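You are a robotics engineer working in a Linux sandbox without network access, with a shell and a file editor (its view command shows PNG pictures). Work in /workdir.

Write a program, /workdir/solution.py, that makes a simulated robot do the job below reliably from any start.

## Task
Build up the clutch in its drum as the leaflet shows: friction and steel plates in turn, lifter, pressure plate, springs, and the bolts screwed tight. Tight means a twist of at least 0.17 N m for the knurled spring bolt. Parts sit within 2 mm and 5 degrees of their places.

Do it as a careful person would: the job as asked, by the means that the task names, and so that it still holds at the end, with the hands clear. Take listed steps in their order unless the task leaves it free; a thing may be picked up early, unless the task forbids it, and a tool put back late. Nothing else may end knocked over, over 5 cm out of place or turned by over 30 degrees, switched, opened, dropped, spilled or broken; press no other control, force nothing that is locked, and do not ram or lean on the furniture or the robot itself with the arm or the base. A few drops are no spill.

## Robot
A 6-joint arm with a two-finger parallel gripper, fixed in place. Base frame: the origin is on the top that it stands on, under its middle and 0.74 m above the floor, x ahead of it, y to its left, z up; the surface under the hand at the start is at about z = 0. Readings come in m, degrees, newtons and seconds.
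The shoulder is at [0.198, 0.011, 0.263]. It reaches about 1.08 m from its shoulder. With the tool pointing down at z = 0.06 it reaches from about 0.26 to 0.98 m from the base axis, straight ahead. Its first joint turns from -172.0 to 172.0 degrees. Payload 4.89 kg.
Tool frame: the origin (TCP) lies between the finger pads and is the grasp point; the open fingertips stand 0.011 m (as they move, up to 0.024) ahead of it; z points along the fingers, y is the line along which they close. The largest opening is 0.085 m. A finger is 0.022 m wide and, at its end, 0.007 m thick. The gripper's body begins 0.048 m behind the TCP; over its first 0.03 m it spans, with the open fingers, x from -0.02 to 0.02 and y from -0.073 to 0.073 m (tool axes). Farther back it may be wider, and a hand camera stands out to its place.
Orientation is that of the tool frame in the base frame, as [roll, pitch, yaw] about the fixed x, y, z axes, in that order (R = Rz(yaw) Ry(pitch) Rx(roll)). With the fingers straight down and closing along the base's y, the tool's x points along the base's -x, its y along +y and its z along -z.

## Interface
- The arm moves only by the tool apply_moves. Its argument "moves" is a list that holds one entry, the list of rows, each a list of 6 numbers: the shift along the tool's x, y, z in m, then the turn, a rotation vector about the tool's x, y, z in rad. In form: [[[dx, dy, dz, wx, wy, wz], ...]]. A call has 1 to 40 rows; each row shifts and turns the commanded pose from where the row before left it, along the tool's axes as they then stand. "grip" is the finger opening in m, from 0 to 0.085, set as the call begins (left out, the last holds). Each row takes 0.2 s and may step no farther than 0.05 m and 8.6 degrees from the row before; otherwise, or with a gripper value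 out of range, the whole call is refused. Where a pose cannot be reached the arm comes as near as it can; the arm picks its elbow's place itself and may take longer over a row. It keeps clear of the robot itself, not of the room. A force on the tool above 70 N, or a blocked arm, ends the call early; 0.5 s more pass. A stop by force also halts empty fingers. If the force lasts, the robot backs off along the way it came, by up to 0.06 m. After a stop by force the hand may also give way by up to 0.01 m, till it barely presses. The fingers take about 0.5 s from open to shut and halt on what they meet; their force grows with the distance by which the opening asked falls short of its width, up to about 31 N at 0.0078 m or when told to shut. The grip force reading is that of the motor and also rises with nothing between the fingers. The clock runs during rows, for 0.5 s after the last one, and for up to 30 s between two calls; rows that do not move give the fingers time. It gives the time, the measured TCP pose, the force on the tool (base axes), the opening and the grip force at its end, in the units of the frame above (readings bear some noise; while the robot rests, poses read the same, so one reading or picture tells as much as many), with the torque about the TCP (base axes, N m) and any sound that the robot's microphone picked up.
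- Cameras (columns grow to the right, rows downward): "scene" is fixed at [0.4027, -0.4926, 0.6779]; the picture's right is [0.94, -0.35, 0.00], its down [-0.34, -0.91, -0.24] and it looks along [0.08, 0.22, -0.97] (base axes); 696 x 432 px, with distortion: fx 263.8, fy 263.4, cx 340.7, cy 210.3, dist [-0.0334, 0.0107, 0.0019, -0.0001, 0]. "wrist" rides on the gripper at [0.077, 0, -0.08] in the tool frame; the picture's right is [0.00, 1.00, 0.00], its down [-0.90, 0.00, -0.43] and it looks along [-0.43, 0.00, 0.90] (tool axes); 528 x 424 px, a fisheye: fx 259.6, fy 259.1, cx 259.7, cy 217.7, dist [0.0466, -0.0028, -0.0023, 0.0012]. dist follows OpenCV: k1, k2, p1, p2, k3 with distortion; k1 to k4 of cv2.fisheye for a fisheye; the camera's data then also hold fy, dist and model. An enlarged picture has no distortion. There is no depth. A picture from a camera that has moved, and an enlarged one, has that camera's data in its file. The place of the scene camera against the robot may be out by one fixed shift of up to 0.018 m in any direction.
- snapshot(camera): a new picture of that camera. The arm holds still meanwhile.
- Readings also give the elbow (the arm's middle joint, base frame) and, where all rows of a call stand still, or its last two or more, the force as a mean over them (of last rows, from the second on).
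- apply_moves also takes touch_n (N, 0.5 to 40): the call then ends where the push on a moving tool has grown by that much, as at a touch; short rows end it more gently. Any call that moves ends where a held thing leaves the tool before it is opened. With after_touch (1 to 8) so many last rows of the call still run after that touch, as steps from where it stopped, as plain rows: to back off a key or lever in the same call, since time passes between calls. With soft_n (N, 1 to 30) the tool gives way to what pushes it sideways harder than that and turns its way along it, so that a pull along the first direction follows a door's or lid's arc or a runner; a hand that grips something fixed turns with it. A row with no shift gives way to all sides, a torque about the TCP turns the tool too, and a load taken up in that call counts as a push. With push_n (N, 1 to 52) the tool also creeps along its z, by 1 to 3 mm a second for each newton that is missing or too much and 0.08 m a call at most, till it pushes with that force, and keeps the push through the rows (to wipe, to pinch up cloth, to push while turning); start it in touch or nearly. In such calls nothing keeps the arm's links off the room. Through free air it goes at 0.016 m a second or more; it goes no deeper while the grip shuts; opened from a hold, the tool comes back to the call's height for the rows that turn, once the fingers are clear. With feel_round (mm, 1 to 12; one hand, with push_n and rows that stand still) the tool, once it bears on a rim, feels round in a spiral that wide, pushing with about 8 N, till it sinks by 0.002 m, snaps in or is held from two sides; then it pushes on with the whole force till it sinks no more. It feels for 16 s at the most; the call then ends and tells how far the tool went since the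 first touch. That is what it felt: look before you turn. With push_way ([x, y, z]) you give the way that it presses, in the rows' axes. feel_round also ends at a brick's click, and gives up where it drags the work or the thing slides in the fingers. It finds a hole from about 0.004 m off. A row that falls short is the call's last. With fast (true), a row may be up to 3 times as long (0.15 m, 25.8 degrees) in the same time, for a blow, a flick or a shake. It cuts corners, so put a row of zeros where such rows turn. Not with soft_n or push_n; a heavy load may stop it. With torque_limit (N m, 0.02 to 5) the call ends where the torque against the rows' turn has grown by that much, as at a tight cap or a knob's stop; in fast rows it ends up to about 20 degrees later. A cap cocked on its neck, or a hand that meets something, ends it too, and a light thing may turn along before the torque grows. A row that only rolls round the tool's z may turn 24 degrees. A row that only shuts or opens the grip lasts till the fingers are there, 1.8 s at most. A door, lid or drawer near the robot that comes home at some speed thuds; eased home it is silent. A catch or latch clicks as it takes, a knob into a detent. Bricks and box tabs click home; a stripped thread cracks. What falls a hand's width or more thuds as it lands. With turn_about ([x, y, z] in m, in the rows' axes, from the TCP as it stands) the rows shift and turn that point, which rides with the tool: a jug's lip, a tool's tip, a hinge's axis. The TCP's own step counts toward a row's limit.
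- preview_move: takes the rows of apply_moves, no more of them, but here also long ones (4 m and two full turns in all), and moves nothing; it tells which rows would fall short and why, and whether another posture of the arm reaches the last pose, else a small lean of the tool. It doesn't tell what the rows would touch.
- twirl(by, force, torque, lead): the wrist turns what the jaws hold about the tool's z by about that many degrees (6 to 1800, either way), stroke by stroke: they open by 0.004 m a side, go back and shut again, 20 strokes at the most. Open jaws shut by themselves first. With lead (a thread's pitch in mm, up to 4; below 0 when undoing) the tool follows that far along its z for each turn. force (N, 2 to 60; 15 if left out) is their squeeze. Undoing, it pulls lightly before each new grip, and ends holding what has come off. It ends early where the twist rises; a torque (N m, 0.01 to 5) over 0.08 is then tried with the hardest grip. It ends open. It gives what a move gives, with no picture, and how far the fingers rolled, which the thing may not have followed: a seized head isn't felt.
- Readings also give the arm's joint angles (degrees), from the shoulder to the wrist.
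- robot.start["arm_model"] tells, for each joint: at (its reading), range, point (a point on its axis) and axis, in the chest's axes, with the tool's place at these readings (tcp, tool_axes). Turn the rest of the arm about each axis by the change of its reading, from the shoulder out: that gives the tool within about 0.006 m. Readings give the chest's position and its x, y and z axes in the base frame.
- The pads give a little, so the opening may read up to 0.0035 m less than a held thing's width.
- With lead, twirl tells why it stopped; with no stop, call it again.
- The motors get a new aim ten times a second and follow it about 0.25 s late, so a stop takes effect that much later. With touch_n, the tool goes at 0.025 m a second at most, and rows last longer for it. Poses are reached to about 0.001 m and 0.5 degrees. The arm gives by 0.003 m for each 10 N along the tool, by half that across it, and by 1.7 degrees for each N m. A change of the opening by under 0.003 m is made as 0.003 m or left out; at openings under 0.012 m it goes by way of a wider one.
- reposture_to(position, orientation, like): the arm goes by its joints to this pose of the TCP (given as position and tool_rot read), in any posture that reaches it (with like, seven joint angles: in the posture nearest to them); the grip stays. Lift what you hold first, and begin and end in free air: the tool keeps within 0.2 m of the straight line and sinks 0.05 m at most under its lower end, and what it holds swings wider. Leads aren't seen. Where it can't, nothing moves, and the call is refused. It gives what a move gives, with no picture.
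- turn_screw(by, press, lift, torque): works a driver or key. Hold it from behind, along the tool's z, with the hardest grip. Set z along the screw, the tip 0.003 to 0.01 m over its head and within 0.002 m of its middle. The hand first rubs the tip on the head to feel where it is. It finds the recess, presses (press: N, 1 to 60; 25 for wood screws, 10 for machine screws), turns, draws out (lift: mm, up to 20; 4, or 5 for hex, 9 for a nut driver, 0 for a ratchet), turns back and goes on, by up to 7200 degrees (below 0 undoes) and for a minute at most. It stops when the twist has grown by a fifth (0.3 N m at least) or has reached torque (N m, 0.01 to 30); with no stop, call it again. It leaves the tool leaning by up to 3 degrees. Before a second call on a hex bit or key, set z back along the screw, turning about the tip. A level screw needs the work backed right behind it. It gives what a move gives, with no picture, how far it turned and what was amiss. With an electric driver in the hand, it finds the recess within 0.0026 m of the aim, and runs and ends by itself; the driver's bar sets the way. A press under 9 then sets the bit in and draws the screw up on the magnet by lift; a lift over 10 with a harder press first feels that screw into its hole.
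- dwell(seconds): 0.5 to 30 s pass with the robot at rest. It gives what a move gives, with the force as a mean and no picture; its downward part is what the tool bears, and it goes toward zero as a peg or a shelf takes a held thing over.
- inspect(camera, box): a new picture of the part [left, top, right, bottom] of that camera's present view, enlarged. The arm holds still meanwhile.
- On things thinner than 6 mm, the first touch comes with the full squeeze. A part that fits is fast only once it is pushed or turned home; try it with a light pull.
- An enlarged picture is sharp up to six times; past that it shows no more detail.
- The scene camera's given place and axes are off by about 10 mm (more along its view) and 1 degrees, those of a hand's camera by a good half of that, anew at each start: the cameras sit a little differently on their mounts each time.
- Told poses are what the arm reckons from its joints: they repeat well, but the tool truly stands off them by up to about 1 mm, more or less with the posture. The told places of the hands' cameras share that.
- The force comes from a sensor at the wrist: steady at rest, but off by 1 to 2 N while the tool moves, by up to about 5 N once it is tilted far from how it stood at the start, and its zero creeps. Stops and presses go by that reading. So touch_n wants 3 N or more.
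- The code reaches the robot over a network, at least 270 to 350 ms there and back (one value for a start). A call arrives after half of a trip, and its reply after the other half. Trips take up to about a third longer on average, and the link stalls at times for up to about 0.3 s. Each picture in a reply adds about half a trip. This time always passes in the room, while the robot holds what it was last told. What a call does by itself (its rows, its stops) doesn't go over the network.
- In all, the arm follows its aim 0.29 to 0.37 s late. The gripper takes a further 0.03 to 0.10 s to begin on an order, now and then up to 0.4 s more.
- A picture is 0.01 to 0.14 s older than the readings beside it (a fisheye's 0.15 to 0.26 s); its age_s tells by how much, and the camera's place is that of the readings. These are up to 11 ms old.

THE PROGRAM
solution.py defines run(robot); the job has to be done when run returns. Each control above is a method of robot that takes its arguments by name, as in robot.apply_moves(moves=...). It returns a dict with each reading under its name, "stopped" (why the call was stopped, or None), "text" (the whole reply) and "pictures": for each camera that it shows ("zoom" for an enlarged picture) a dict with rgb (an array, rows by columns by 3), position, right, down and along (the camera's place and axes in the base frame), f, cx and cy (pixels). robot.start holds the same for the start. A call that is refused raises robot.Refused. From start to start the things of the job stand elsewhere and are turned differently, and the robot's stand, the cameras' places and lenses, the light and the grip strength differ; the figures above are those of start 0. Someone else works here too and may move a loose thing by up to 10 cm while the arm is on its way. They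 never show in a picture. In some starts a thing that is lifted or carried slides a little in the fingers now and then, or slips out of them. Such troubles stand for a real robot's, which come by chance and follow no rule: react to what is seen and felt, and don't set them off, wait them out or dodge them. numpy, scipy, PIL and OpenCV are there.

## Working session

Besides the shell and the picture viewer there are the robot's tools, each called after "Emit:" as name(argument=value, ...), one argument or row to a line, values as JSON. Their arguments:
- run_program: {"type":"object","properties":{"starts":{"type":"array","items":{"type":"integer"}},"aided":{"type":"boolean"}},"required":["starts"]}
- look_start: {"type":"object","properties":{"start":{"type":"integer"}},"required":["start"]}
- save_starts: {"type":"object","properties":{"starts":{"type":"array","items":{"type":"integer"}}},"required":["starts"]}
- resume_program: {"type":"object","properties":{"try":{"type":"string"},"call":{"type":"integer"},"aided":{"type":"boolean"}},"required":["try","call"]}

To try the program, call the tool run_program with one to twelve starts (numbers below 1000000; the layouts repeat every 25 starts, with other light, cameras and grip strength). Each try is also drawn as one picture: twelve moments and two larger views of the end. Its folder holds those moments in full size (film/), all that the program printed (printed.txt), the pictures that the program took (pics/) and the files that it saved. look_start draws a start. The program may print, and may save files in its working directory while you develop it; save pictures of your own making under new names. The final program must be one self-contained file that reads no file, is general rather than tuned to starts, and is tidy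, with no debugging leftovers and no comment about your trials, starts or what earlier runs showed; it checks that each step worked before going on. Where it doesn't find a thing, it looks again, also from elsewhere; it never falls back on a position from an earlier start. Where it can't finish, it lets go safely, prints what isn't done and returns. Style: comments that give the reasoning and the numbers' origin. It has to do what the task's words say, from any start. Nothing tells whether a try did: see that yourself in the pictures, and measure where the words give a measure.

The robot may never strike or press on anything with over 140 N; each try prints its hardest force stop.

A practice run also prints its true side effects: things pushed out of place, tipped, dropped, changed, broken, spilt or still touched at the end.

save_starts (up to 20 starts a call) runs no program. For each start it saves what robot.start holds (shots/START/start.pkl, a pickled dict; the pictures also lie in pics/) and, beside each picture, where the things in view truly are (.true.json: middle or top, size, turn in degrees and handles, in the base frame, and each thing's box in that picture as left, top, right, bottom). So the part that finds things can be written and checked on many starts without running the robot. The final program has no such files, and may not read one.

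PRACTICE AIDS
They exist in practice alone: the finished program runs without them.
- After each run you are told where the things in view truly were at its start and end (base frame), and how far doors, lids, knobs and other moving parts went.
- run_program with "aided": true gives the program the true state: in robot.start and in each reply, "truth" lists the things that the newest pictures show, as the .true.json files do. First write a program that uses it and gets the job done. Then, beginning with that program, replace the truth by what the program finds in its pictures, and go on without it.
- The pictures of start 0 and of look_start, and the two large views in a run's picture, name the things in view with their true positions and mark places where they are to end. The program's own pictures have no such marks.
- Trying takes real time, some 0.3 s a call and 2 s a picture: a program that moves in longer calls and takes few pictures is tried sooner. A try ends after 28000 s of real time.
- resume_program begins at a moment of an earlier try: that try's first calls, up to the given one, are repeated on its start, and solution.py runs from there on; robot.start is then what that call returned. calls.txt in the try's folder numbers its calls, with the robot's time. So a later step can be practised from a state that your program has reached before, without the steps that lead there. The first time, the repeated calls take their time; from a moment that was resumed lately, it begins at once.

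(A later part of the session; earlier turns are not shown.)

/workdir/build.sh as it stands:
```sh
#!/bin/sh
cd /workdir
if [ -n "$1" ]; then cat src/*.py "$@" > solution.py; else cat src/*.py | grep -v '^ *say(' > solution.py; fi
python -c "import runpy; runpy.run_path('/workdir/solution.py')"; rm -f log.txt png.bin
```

View /workdir/runs/041_start46/film.png

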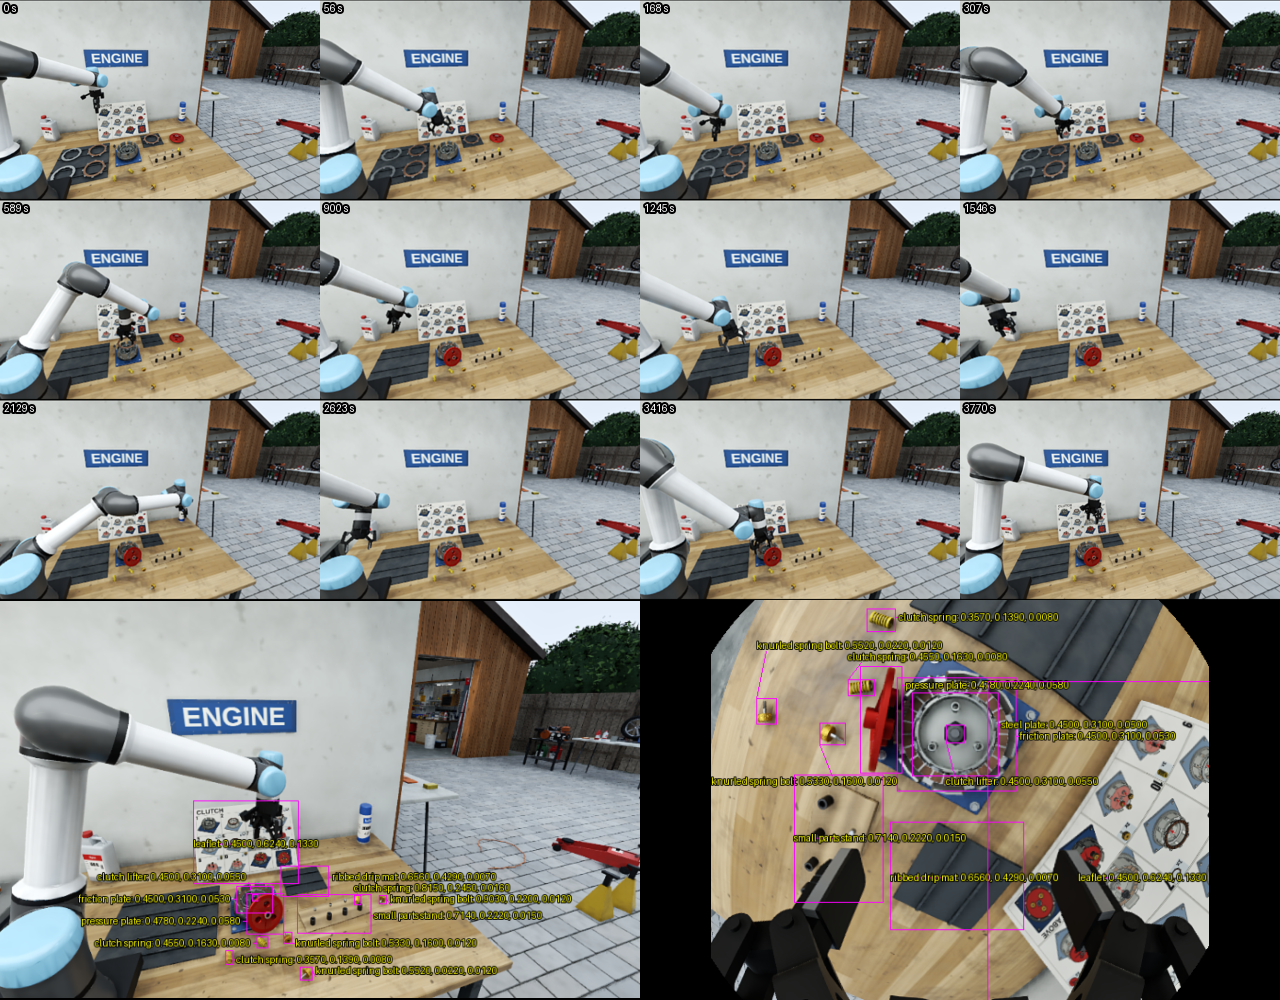

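```bash
cd /workdir && cat src/70_bench.py
```

```text
# ----------------------------------------------------------------------------------- the bench

class Part:
    def __init__(self, kind, pose):
        self.kind, self.pose = kind, pose

    @property
    def centre(self):
        return self.pose[:3, 3]

    @property
    def solids(self):
        return self.kind.shape.at(self.pose)


def slanted(heading, slope):
    return (turn(z=heading) @ turn(y=slope))[:3, 2]


class Bench:
    """What is known of the bench: the drum, the fixtures and the parts, loose or fitted."""

    # A thing counts as found when the pictures show this share of its edges; other things that
    # happen to look like it reach about 0.4.
    FOUND = 0.55

    def __init__(self, arm, camera):
        self.arm, self.camera = arm, camera
        self.drum = self.leaflet = None
        self.fixtures = {}
        self.loose, self.fitted = [], []

    def fixed(self):
        solids = ROBOT_STAND + [BENCH_TOP]
        if self.leaflet is None:
            # Till the leaflet is found, anything round the robot may be as high as it is.
            return solids + [tube(np.eye(4), 3000, 0, 270, bore=300)]
        solids += DRUM.at(self.drum) + [solid.moved(self.leaflet) for solid in LEAFLET.solids + BACKGROUND]
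        return solids + [solid for fixture, pose in self.fixtures.items() for solid in fixture.at(pose)]

    def solids(self, but=None):
        return self.fixed() + [solid for part in self.loose + self.fitted if part is not but for solid in part.solids]

    def missing(self, kind):
        return kind.count - sum(part.kind is kind for part in self.loose + self.fitted)

    def survey(self):
        self.find_drum()
        views = list(self.sweep(self.cells()))
        for fixture in LOW_FIXTURES:
            share, pose = fixture.find(views, self.drum[:3, 3], self.fixed())
            if share > 0.35:
                self.fixtures[fixture] = pose
        self.gather(views)
        # A part that has not been found might lie on one that is about to be lifted.
        self.search(KINDS)

    def hover(self, point, roll, height=0.34):
        """Holds the hand upright over the point, with its last joint at this angle."""
        arm, pose = self.arm, shift(*point[:2], height) @ FINGERS_DOWN
        for side, half_turn in itertools.product((1, -1), spokes(2)):
            q = np.c_[arm.kin.joints(pose @ half_turn, side)[:, :5], roll]
            goal = arm.kin.poses(q)
            if arm.room(goal, q, OPEN, self.fixed()) > 0.01 and arm.travel(goal[0], side, self.fixed(), OPEN):
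                return True
        return False

    def turn_over(self, point, height):
        """Yields each time that the hand hovers over the point, turned another way."""
        for roll in np.sign(self.arm.q[5] or 1) * np.array([135, 45, -45, -135]) * DEG:
            if self.hover(point, roll, height):
                yield

    def drum_leads(self):
        """Places to look for the drum: from the scene camera, then from the hand's, held all round."""
        robot = self.arm.robot
        rows, columns = np.shape(robot.start["pictures"]["scene"]["rgb"])[:2]
        view = View(robot.inspect(camera="scene", box=[0, 0, columns - 1, rows - 1])["pictures"]["zoom"])
        yield from itertools.islice(drum_guesses(view), 1)
        for heading in (0, 45, 90, -45, -90):
            point = slanted(heading * DEG, 90 * DEG) * 0.55
            if self.hover(point, 0):
                guesses = drum_guesses(self.camera.shoot(point, 0.5))
                yield from (guess for guess in itertools.islice(guesses, 1) if guess[0] > 0.1)

    def find_drum(self):
        """Finds the drum and the leaflet. Seeing the drum with the hand turned four ways, from two
        heights, and then from three sides also tells where the camera truly sits on its mount."""
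        arm, camera = self.arm, self.camera
        arm.line(shift(z=max(0.34 - arm.pose[2, 3], 0)) @ arm.pose, 0.02)
        for _, guess in self.drum_leads():
            wide, high = [], []
            for _ in self.turn_over(guess[:3, 3], 0.34):
                wide.append(camera.shoot(guess[:3, 3], 0.5))
                view = camera.shoot(guess[:3, 3] + 0.03 * UP, 0.14)
                share, pose = sight_drum(view, guess)
                high += [(view, pose)] * int(share > self.FOUND)
            if len(high) > 1:
                break
        else:
            raise Trouble("the drum was not found")
        self.drum, camera.fix = calibrate([high])
        for view in wide:
            view.pose = view.told @ camera.fix
        self.find_leaflet(wide)
        middle = self.drum[:3, 3] + 0.075 * UP
        low = [pair for _ in self.turn_over(middle, 0.15) for pair in self.sighting()]
        sides = [self.sighting() for heading in compass(3)
                 if camera.go_see(middle, 0.2, self.fixed(), slanted(heading, 24 * DEG))]
        self.drum, camera.fix = calibrate([high, low] + sides)

    def shoot_drum(self):
        return self.camera.shoot(self.drum[:3, 3] + 0.03 * UP, 0.12)

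    def sighting(self):
        """A new view and the drum's pose in it, as a list that is empty if the drum does not show well."""
        view = self.shoot_drum()
        pose = fit(DRUM, self.drum, [view], 4 * MM, (5, 5, 5, 1, 1, 1))
        return [(view, pose)] * int(support(DRUM, pose, [view]) > self.FOUND)

    def drift(self, view, screens=()):
        """How the drum seems shifted in this picture: in each posture, the arm is off its told pose
        by a millimetre or so in another direction."""
        screens = [*screens, *(solid for part in self.fitted + self.loose for solid in part.solids)]
        pose = fit(DRUM, self.drum, [view], 2.5 * MM, (1.2, 1.2, 0.5, 0.1, 0.1, 0.3), screens)
        way = np.subtract(*(carry(at, BASKET_TOP * MM * UP)[:2] for at in (pose, self.drum)))
        say('    drift', (way / MM).round(1), round(support(DRUM, pose, [view], screens), 2))
        return shift(*way * (np.linalg.norm(way) < 3 * MM and support(DRUM, pose, [view], screens) > 0.65))

    def find_leaflet(self, views):
        """Seeks it in these pictures, and failing that in more from all round the drum."""
        for aside in spokes(5, 200):
            share, pose = LEAFLET.find(views, self.drum[:3, 3], ROBOT_STAND + DRUM.at(self.drum))
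            if share > self.FOUND:
                self.leaflet = pose
                return
            point = (self.drum @ aside)[:3, 3]
            if self.hover(point, 0):
                views = views + [self.camera.shoot(point, 0.5)]
        raise Trouble("the leaflet was not found, so the arm cannot keep clear of it")

    def cells(self):
        """Points 20 mm apart over the work area: 1.2 by 0.6 m before the leaflet, as far as the arm reaches."""
        local = level_grid(15 * MM * UP, 0.58, 0.02).reshape(-1, 3)
        cells = carry(self.leaflet, local[(local[:, 1] > -0.59) & (local[:, 1] < 0.07)])
        return cells[(np.linalg.norm((cells - self.arm.kin.foot)[:, :2], axis=1) < 1.1) & (clearance(cells, self.fixed()) > 0)]

    def sweep(self, cells, wish=UP, distance=0.34):
        """Yields pictures that between them show these points, each aimed where most is unseen."""
        unseen, targets = cells, cells[::7]
        while len(targets):
            gain = (np.linalg.norm(targets[:, None] - unseen, axis=-1) < distance / 2).sum(1)
            if gain.max() < 8:
                return
            target = targets[gain.argmax()]
            targets = targets[np.linalg.norm(targets - target, axis=1) > distance / 3]
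            if self.camera.go_see(target, distance, self.solids(), wish):
                view = self.camera.shoot(target, 0.55 * distance)
                unseen = unseen[~view.shows(unseen, self.fixed()) | (np.linalg.norm(unseen - target, axis=1) > distance)]
                yield view

    def hints(self, kind, views):
        """Points where a part of this kind may lie, likeliest first."""
        known = self.loose + self.fitted
        screens = self.fixed() + [ROBOT_COLUMN] + [solid for part in known if part.kind is PRESSURE for solid in part.solids]
        found, dark, plates = [], [], [part.solids[0] for part in known if not part.kind.small]
        if kind is LIFTER:
            # It is as dark as the mats, the stand's sockets and the shadows of the small parts.
            mats = [fixture.at(pose)[0] for fixture, pose in self.fixtures.items() if fixture.ribs]
            dark = mats + [socket.moved(pose) for fixture, pose in self.fixtures.items() for socket in fixture.barrels[:4]]
            dark += [tube(shift(*part.centre), 18, -12, -8) for part in known if part.kind.small]
            postures = [np.eye(4)] + [spoke @ turn(y=tilt_of(kind.rests[1])) for spoke in spokes(12)]
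            # A plain outline scores about 0.25, a plain patch 0.9.
            found = [(3.7 * score, point) for view in views for score, point in outlines(kind.shape, postures, view, mats)]
        found += [hint for view in views for hint in spots(kind.shape, view, screens, dark, plates)]
        cells = self.cells()
        return [point for _, point in sorted(found, key=lambda hint: -hint[0])
                if np.linalg.norm((cells - point)[:, :2], axis=1).min() < 0.08]

    def gather(self, views):
        """Looks closely at the likely places in these pictures till no part is missing."""
        for kinds in ([FRICTION], [STEEL], [PRESSURE], [SPRING, BOLT], [LIFTER]):
            tried, misses = [], 0
            for point in self.hints(kinds[0], views) if sum(map(self.missing, kinds)) else ():
                if not sum(map(self.missing, kinds)) or misses > 6:
                    break
                known = [part.centre for part in self.loose if part.kind.small == kinds[0].small]
                if all(np.linalg.norm((point - other)[:2]) > kinds[0].size for other in tried + known):
                    tried.append(point)
                    misses += self.examine([kind for kind in kinds if self.missing(kind)], point) is None

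    def examine(self, kinds, point):
        """Looks at a point from two sides. A new part of one of these kinds there is noted and returned."""
        small = kinds[0].small
        for _ in range(2):
            views = []
            for _ in range(2):
                if not self.camera.go_see(point, 0.18 if small else 0.22, self.solids(), UP, [view.eye - point for view in views]):
                    return None
                views.append(self.camera.shoot(point, 0.045 if small else 0.095))
            places, pitch = [], (0.8 if small else 1.1) * MM
            screens = DRUM.at(self.drum)[1:] + [solid for part in self.fitted for solid in part.solids]
            for kind in kinds:
                first = locate(kind.shape, kind.postures, views, point, 0.02, pitch, screens, [BENCH_TOP])
                again = locate(kind.shape, kind.postures, views, first[1][:3, 3], 0.012, pitch, screens, [BENCH_TOP])
                if not small and again[0] < self.FOUND:
                    # A plate that has fallen may lie at a slant.
                    slants = [way @ turn(z=yaw_of(again[1]) - yaw_of(way)) for way in any_way(75)]
                    again = locate(kind.shape, slants, views, again[1][:3, 3], 0.02, pitch, screens, [BENCH_TOP])
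                places += [(*first, kind), (*again, kind)]
            share, pose, kind = max(places, key=lambda place: place[0])
            off = np.linalg.norm(pose[:3, 3] - point)
            if not (0.015 < off < 0.06 and share > 0.3):
                break
            point = pose[:3, 3]
        known = (any(part.kind.small == small and apart(part.pose, pose)[0] < 9 * MM for part in self.loose)
                 or any(part.kind is kind and apart(part.pose, pose)[0] < 4 * MM for part in self.fitted))
        # The lifter has so few edges that a plate's rim or a socket can show 0.6 of them.
        if share < (0.68 if kind is LIFTER else self.FOUND) or known or (small and clearance(pose[:3, 3], self.fixed()) < MM):
            return None
        self.loose.append(Part(kind, self.at_rest(kind, pose)))
        return self.loose[-1]

    def at_rest(self, kind, pose):
        """A fitted pose is up to 4 degrees off; it is made exact where the part plainly lies on a
        flat top: a mat's ribs, the stand or the drum's base, a mat, or the bench."""
        pose = along(pose[:3, 3], pose[:3, 2]) if kind.small else pose
        feet = pose[None, :3, 3] if kind.small or kind is PRESSURE else carry(pose, circle(55, 0)[:, :3])
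        for top, rest in itertools.product(np.array([14, 8, 6, 0]) * MM, kind.rests):
            flat = shift(*pose[:2, 3], top) @ turn(z=yaw_of(pose)) @ rest
            far, turned = apart(flat, pose)
            if far < 2 * MM and turned < (5 if kind.small else 3.5) * DEG:
                if clearance(feet * [1, 1, 0] + (top - MM) * UP, self.fixed()).min() < 0:
                    return shift(z=(pose[2, 3] - flat[2, 3]) / 3) @ flat
        return pose

    def confirm(self, part):
        """Whether the part still lies where it was seen."""
        shape, others = part.kind.shape, self.solids(part)
        view = self.camera.shoot(part.centre, part.kind.size + 0.02)
        sight = along(view.eye, unit(part.centre - view.eye))
        pose = fit(shape, part.pose, [view], 4 * MM, (4, 4, 0.25, 2, 2, 6), others, sight)
        far, turned = apart(pose, part.pose)
        say('    confirm', round(support(shape, pose, [view], others), 2), round(far / MM, 1), round(turned / DEG, 1))
        return support(shape, pose, [view], others) > 0.42 and far < 2.2 * MM and turned < 7 * DEG

    def in_drum(self, part):
        return beside(part.pose, self.drum) < 0.065 and part.centre[2] > 0.037

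    def look_in(self):
        """Pictures of the drum's inside, from two sides."""
        middle, views = self.drum[:3, 3] + 0.065 * UP, []
        for _ in range(2):
            if not self.camera.go_see(middle + 0.02 * UP, 0.17, self.solids(), UP, [view.eye - middle for view in views]):
                raise Trouble("the camera does not get a look into the drum")
            views.append(self.camera.shoot(middle, 0.078))
            views[-1].pose = inverse(self.drift(views[-1])) @ views[-1].pose
        return views

    def sits(self, part, views):
        """Whether the pictures show the part in the seat where it is supposed to be."""
        shape, others = SPRING_END if part.kind is SPRING else part.kind.shape, self.solids(part)
        pose = fit(shape, part.pose, views, 3 * MM, (3, 3, 3, 4, 4, 4), others)
        share = support(shape, pose, views, others)
        say('    sits', part.kind.name, round(share, 2), P(inverse(part.pose) @ pose), truth_err(part.kind, part.pose))
        # Half of a spring's end may be lost in glare, while an empty cup shows nothing like it.
        return share > (0.3 if part.kind is SPRING else 0.5) and part.kind.agrees(pose, part.pose)

    def review(self):
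        """Looks at the top part on the drum's axis and on each post; returns those not in their places."""
        views = self.look_in()
        return [part for index, part in enumerate(self.fitted)
                if all(beside(part.pose, other.pose) > 0.015 for other in self.fitted[index + 1:] + self.loose)
                and not self.sits(part, views)]

    def blocker(self, part):
        """A loose part that lies on this one, or leans or stands so close that lifting would upset it."""
        for other in self.loose:
            on_top = other.centre[2] > part.centre[2] + (0.008 if part.kind.small else MM)
            if on_top or other.kind.small > part.kind.small and carry(inverse(part.pose), other.centre)[2] > -0.008:
                points = carry(other.pose, other.kind.spheres[:, :3])[:, None] - np.arange(0, 0.03, 0.002)[:, None] * UP
                if clearance(points, part.solids).min() < 2 * MM:
                    return other
        return None

    def parking(self, part):
        """Yields, for free places well within reach, the poses in which the part could be laid there."""
        kind = part.kind
        others = [solid for solid in self.solids(part) if solid is not BENCH_TOP]
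        if kind in (FRICTION, STEEL):
            places = [pose @ shift(x, y * MM, 14 * MM) for mat, pose in self.fixtures.items()
                      for y in np.reshape(mat.ribs, (-1, 2)).mean(1)
                      for x in np.linspace(-1, 1, 11) * (mat.edges[:, 0].max() - 0.07)]
            taken = np.vstack([carry(other.pose, other.kind.spheres[:, :3]) for other in self.loose if other is not part]
                              + [self.drum[:3, 3]])
            room = np.array([np.linalg.norm((taken - place[:3, 3])[:, :2], axis=1).min() - kind.size for place in places])
            cramped, headings = np.where(room > 4 * MM, ramp(room, 0.012, 0), np.inf), spokes(48)[:6]
        else:
            # Near the drum the bench top is sure to go on.
            places = [shift(*cell[:2]) for cell in self.cells()
                      if np.linalg.norm(carry(inverse(self.drum), cell) / [0.24, 0.4, 1]) < 1]
            room = clearance([place[:3, 3] + 5 * MM * UP for place in places], others, kind.size + 0.09)
            cramped = np.where(room > kind.size + 0.02, -6 * room, np.inf)
            headings = spokes(8 if kind.small else 1)
        cost = cramped + [abs(beside(place, shift(*self.arm.kin.foot)) - 0.55) + 0.2 * beside(place, part.pose) for place in places]
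        while np.isfinite(cost).any():
            best = places[cost.argmin()]
            yield [best @ heading @ rest for rest in kind.rests for heading in headings]
            cost[[beside(place, best) < 0.08 for place in places]] = np.inf

    def find_again(self, kind, point):
        """Looks for a part that is no longer where it was: there first, then round about."""
        if self.examine([kind], point) is None:
            cells = self.cells()
            self.gather(list(self.sweep(cells[np.linalg.norm(cells - point, axis=1) < 0.17])))

    def search(self, kinds):
        """Looks for missing parts of these kinds everywhere: from above, and from three sides."""
        for wish in [UP] + [slanted(heading, 30 * DEG) for heading in compass(3)]:
            if any(map(self.missing, kinds)):
                views = list(self.sweep(self.cells(), wish, 0.3))
                mouth = self.drum[:3, 3] + (BASKET_TOP + 6) * MM * UP
                if self.camera.go_see(mouth, 0.22, self.solids(), wish):
                    views.append(self.camera.shoot(mouth, 0.09))
                self.gather(views)
```

```bash
cd /workdir && cat src/40_fit.py
```

```text
# ---------------------------------------------------------------- fitting shapes to pictures

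def polyline(corners, pitch=2.0, closed=False):
    """Edge points (x, y, z, direction) along a line through corners given in mm."""
    corners = np.array(list(corners) + list(corners[:closed]), float)
    rows = []
    for a, b in zip(corners, corners[1:]):
        count = max(1, round(np.linalg.norm(b - a) / pitch))
        rows += [np.r_[(a + (b - a) * (i + 0.5) / count) * MM, unit(b - a)] for i in range(count)]
    return np.array(rows)


def circle(radius, height, pitch=2.0):
    angles = compass(round(2 * np.pi * radius / pitch))
    cos, sin = np.cos(angles), np.sin(angles)
    return np.c_[radius * MM * cos, radius * MM * sin, height * MM + 0 * cos, -sin, cos, 0 * cos]


def rectangle(x, y, height, pitch):
    return polyline([(x, y, height), (-x, y, height), (-x, -y, height), (x, -y, height)], pitch, closed=True)


def copies(edges, poses):
    return np.vstack([np.c_[carry(pose, edges[:, :3]), edges[:, 3:] @ pose[:3, :3].T] for pose in poses])


def spokes(count, radius=0.0, first=0.0):
    """Frames at even angles round z, radius mm out."""
    return [turn(z=first + angle) @ shift(radius * MM) for angle in compass(count)]


def hidden(points, eye, solids, graze=0.4 * MM):
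    middle = points.sum(0) / max(len(points), 1)
    spread = np.linalg.norm(points - middle, axis=1).max(initial=0)
    sight = unit(eye - middle)
    depth = np.zeros(len(points))
    for solid in solids:
        offset = solid.pose[:3, 3] - middle
        if offset @ offset - max(offset @ sight, 0) ** 2 < (spread + solid.bound) ** 2:
            depth += solid.chord(points, eye)
    return depth > graze


class Shape:
    """What a thing looks like: its edges, the round solids (barrels) whose flanks show as edges
    too, and the solids that hide them. paint is a colour and the radii (mm) between which it shows;
    tone makes the picture that edges are sought in. Between the heights in ribbed (mm), coils or
    knurling leave only the outline to go by."""

    def __init__(self, solids, edges, barrels=(), paint=None, tone=even_tone, ribbed=None):
        self.solids, self.edges, self.barrels = solids, np.vstack(edges), barrels
        self.paint, self.tone, self.ribbed = paint, tone, ribbed

    def at(self, pose):
        return [solid.moved(pose) for solid in self.solids]

    def seen_from(self, eye, pose):
        """The edge points that show from the eye, with the ways along and across the edge."""
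        eye = carry(inverse(pose), eye)
        edges = [self.edges]
        for barrel in self.barrels:
            x, y, _ = carry(inverse(barrel.pose), eye)
            _, radius, half = barrel.size
            if np.hypot(x, y) > radius:
                count = round(half / (0.7 * MM))
                flank = np.tile([radius, 0, 0, 0, 0, 1], (count, 1))
                flank[:, 2] = half * ((2 * np.arange(count) + 1) / count - 1)
                aside = np.arccos(radius / np.hypot(x, y))
                edges.append(copies(flank, [barrel.pose @ turn(z=np.arctan2(y, x) + a) for a in (-aside, aside)]))
        edges = np.vstack(edges)
        across = np.cross(edges[:, 3:], unit(edges[:, :3] - eye))
        keep = (np.linalg.norm(across, axis=1) > 0.3) & ~hidden(edges[:, :3], eye, self.solids)
        points, ways, across = edges[keep, :3], edges[keep, 3:], unit(across[keep])
        if self.ribbed:
            left, right = (hidden(2 * (points + side * across) - eye, eye, self.solids, 0)
                           for side in (-0.3 * MM, 0.3 * MM))
            keep = (left != right) | (np.digitize(points[:, 2] / MM, self.ribbed) != 1)
            points, ways, across = points[keep], ways[keep], across[keep]
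        return carry(pose, points), ways @ pose[:3, :3].T, across @ pose[:3, :3].T


def find_edges(shape, pose, views, reach, others=()):
    """Looks across each of the shape's edge points for the three clearest edges within reach.
    Returns the points, the ways across, the pixel sizes, the offsets found and how clear each is."""
    found = []
    for view in views:
        points, ways, across = shape.seen_from(view.eye, pose)
        keep = view.frames(points) & ~hidden(points, view.eye, view.hand + list(others))
        points, ways, across = points[keep], ways[keep], across[keep]
        grain = view.grain(points.sum(0) / max(len(points), 1))
        count = max(round(2 * reach / grain), 4) + 3
        steps = np.arange(-count, count + 1) * grain / 2
        strip = (points[:, None, None] + across[:, None, None] * steps[:, None, None]
                 + ways[:, None, None] * grain * np.array([-1.0, 0.0, 1.0])[:, None])
        profile = np.atleast_3d(view.read(shape.tone, strip).mean(2))
        slope = np.linalg.norm(profile[:, 4:] - profile[:, :-4], axis=-1)
        before, middle, after = slope[:, :-2], slope[:, 1:-1], slope[:, 2:]
        peaks = middle * ((middle > before) & (middle >= after))
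        # Each peak's place is the top of a parabola through it and its neighbours.
        between = (after - before) / np.maximum(2 * (2 * middle - before - after), 1e-6)
        offsets = steps[3:-3] + between.clip(-0.5, 0.5) * grain / 2
        clear = ramp(peaks, 0.04, 0.2) * np.sqrt(peaks / (peaks.max(1, keepdims=True) + 1e-6))
        best = np.argsort(-peaks, axis=1)[:, :3]
        found.append((points, across, np.full(len(points), grain),
                      np.take_along_axis(offsets, best, 1), np.take_along_axis(clear, best, 1)))
    return [np.concatenate(column) for column in zip(*found)]


def support(shape, pose, views, others=(), slack=0.4 * MM):
    """The share of the shape's edges that the pictures show where this pose puts them."""
    _, _, grain, offsets, clear = find_edges(shape, pose, views, 2.5 * slack, others)
    near = ramp(abs(offsets) / np.maximum(slack, 0.8 * grain[:, None]), 1.5, 0.5)
    return (clear * near).max(1).sum() / max(len(grain), 20)


def fit(shape, pose, views, reach=3 * MM, give=(10, 10, 10, 20, 20, 20), others=(), frame=np.eye(4)):
    """Refines a pose till the shape's edges lie on those in the pictures. give is how far (mm,
    degrees; the frame's axes) the pose may be off; it holds back whatever the pictures do not
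    settle. A single descent easily locks onto a neighbouring edge, so many are run side by side."""
    guess, chance = pose, np.random.default_rng(0)
    axes = np.kron(np.eye(2), frame[:3, :3]) / (np.array(give) * np.repeat([MM, DEG], 3))
    stiffness = axes @ axes.T
    for near, descents in ((reach, 48), (reach / 2, 12), (0.5 * MM, 1)):
        points, across, grain, offsets, clear = find_edges(shape, pose, views, 1.3 * near, others)
        if len(points) < 10:
            break
        slopes = np.c_[across, np.cross(points - pose[:3, 3], across)]
        drift = np.r_[pose[:3, 3] - guess[:3, 3], rotvec(pose @ inverse(guess))]
        spread = np.linalg.cholesky(np.linalg.inv(slopes.T @ slopes * 16 / (len(points) * near ** 2) + stiffness))
        steps = np.vstack([np.zeros(6), chance.normal(size=(descents - 1, 6)) @ spread.T])
        for width in np.geomspace(near, 0.5 * MM, 7):
            width = np.maximum(width, grain)
            likely = clear / (1 + ((offsets - (steps @ slopes.T)[..., None]) / width[:, None]) ** 2) ** 2
            chosen = offsets[np.arange(len(points)), likely.argmax(-1)]
            pull = slopes.T * (likely.max(-1) / width ** 2)[:, None]
            steps = np.linalg.solve(pull @ slopes + stiffness,
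                                    pull @ chosen[..., None] - (stiffness @ drift)[:, None])[..., 0]
        step = steps[(likely.max(-1).sum(-1) - (((steps + drift) @ axes) ** 2).sum(-1)).argmax()]
        pose = shift(*pose[:3, 3] + step[:3]) @ turn(*step[3:]) @ shift(*-pose[:3, 3]) @ pose
    return pose


def ring_mean(evidence, inner, outer, pitch):
    radius = np.linalg.norm(level_grid(np.zeros(3), outer * MM, pitch), axis=-1) / MM
    ring = ((radius >= inner) & (radius <= outer)).astype(np.float32)
    return cv2.filter2D(evidence, -1, ring / ring.sum())


def spots(shape, view, solids, backdrop=(), lying_on_it=()):
    """Yields (score, point) where the picture shows a patch of the shape's colour and size. The
    backdrop's solids have that colour anyway, so where they show it counts neither for nor against."""
    colour, inner, outer = shape.paint
    pitch = (1.5 + outer / 40) * MM
    grid = level_grid(view.target, 0.4, pitch)
    shown, paint = view.shows(grid, solids), view.read(colour, grid)
    plain = shown & (paint > 0.2) & bool(backdrop)
    floor = view.hit(view.project(grid[plain]), 0)
    plain[plain] = hidden(floor, view.eye, backdrop) & ~hidden(floor, view.eye, lying_on_it)
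    patch = np.float32(paint * (shown & ~ndimage.binary_dilation(plain)))
    other = np.float32(np.select([plain, shown], [0.8, 1 - paint], 0.5))
    score = ring_mean(patch, inner, outer, pitch) * ring_mean(other, outer + 10, outer + 17, pitch) ** 2
    for value, pose in best_places(grid, [np.eye(4)], lambda _: score * (score > 0.25), (outer + 10) * MM):
        yield value, pose[:3, 3]


def slider(shape, view, centre, half, pitch, sectors=1):
    """Makes a function that slides the shape, in given postures, over the level plane through the
    centre, and yields (score, pose), best first. The score tells how well the edges' directions
    agree, whatever their contrast, and whether the shape's colour is where it should be. Where the
    edges are split into sectors by their direction, the worst one counts, so straight lines fail."""
    grid = level_grid(centre, half + np.linalg.norm(shape.edges[:, :3], axis=1).max(), pitch)
    fine = view.read(shape.tone, grid[:, :, None] + CORNERS[::2] * [pitch / 4, pitch / 4, 0]).mean(2)
    down, right = np.gradient(np.atleast_3d(cv2.GaussianBlur(fine, (0, 0), 0.6)), axis=(0, 1))
    # Squaring a gradient as a complex number makes dark-to-light and light-to-dark the same.
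    field = ((right + 1j * down) ** 2).sum(-1)
    field *= view.shows(grid) / (ndimage.maximum_filter(abs(field), 5) + 0.08 ** 2)
    field = [cv2.GaussianBlur(part.astype(np.float32), (0, 0), 0.8) for part in (field.real, field.imag)]
    weight = 1.0 * (abs(grid - centre).max(-1) <= half)
    if shape.paint is not None:
        colour, inner, outer = shape.paint
        weight *= ramp(ring_mean(view.read(colour, grid), inner, outer, pitch), 0.15, 0.6)

    def match(cells, normals):
        size = abs(cells).max()
        stencil = np.zeros((2 * size + 1,) * 2, np.complex64)
        np.add.at(stencil, (cells[:, 1] + size, cells[:, 0] + size), normals / len(normals))
        return sum(cv2.filter2D(part, -1, kernel, borderType=cv2.BORDER_CONSTANT)
                   for part, kernel in zip(field, (stencil.real, stencil.imag)))

    def scores(posture):
        points, ways, _ = shape.seen_from(view.eye, shift(*centre) @ posture)
        here, ahead = (view.hit(view.project(at), centre[2]) for at in (points, points + 0.1 * MM * ways))
        normals = -(unit(ahead - here) @ [1, 1j, 0]) ** 2
        cells = np.rint((here - centre)[:, :2] / pitch).astype(int)
        groups = np.array_split(np.argsort(np.angle(normals)), sectors)
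        return np.min([match(cells[group], normals[group]) for group in groups], 0) * weight

    return lambda postures: best_places(grid, postures, scores, 0.025)


def outlines(shape, postures, view, backdrop):
    """Yields (score, point) where the shape's outline shows on a backdrop of its own colour."""
    for tile in level_grid(view.target, 0.36, 0.12).reshape(-1, 3):
        if view.frames(tile + 0.05 * CORNERS * [1, 1, 0]).any() and clearance(tile, backdrop, 0.1) < 0.08:
            for value, pose in itertools.islice(slider(shape, view, tile, 0.06, MM, 4)(postures), 2):
                if clearance(pose[:3, 3], backdrop) < 0.015:
                    yield value, pose[:3, 3]


def locate(shape, postures, views, centre, half, pitch, others, ground):
    """The best pose near the centre, from two views, as (support, pose). In each posture the best
    places in the two pictures are joined up by crossing their rays. No pose may reach into the
    ground: a bolt that stands on its head would else pass for one that is sunk up to it. Nor may a
    small part's middle lie within one of the others."""
    sliders = [slider(shape, view, centre, half, pitch) for view in views]
    eyes = np.array([view.eye for view in views])
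    guesses = []
    for posture in postures:
        places = [next(slide([posture]), (0, shift(*centre))) for slide in sliders]
        rays = unit([pose[:3, 3] for _, pose in places] - eyes)
        off_ray = np.eye(3) - rays[:, :, None] * rays[:, None]
        point = np.linalg.lstsq(np.vstack(off_ray), (off_ray @ eyes[..., None]).ravel(), rcond=None)[0]
        miss = np.linalg.norm(off_ray[0] @ (point - eyes[0]))
        guesses.append((places[0][0] * places[1][0] / (1 + (miss / (3 * MM)) ** 2), shift(*point) @ posture))

    def sunk(pose):
        middle = clearance(pose[:3, 3], others if shape.barrels else []) - 6 * MM
        return -min(clearance(carry(pose, shape.edges[::4, :3]), ground).min(), middle[0])

    def best_from(starts, best):
        poses = [fit(shape, pose, views, others=others) for pose in starts]
        return max([best] + [(support(shape, pose, views, others), pose) for pose in poses if sunk(pose) < 5 * MM],
                   key=lambda place: place[0])

    ranked = (pose for _, pose in sorted(guesses, key=lambda guess: -guess[0]) if sunk(pose) < 10 * MM)
    best = best_from(itertools.islice(ranked, 5), (0, shift(*centre)))
    # A fit may have taken a neighbour's edge for one of its own, so it is tried tipped and raised too.
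    tips = [turn(*spoke[:3, 0] * 14 * DEG) for spoke in spokes(4)] + [np.eye(4), turn(x=np.pi)]
    return best_from((shift(z=2 * MM) @ best[1] @ tip for tip in tips[:6 if shape.barrels else 0]), best)
```

```bash
cd /workdir && ./build.sh && grep -n "LOG\|truth\|say(\| P(" solution.py; wc -l solution.py; python -m pyflakes solution.py 2>/dev/null; rm -rf /tmp/src_042; cp -r src /tmp/src_042; cp solution.py /tmp/solution_042.py; df -h /workdir | tail -1
```

```text
2287 solution.py
/dev/vda        252G   13G   69G  16% /
```

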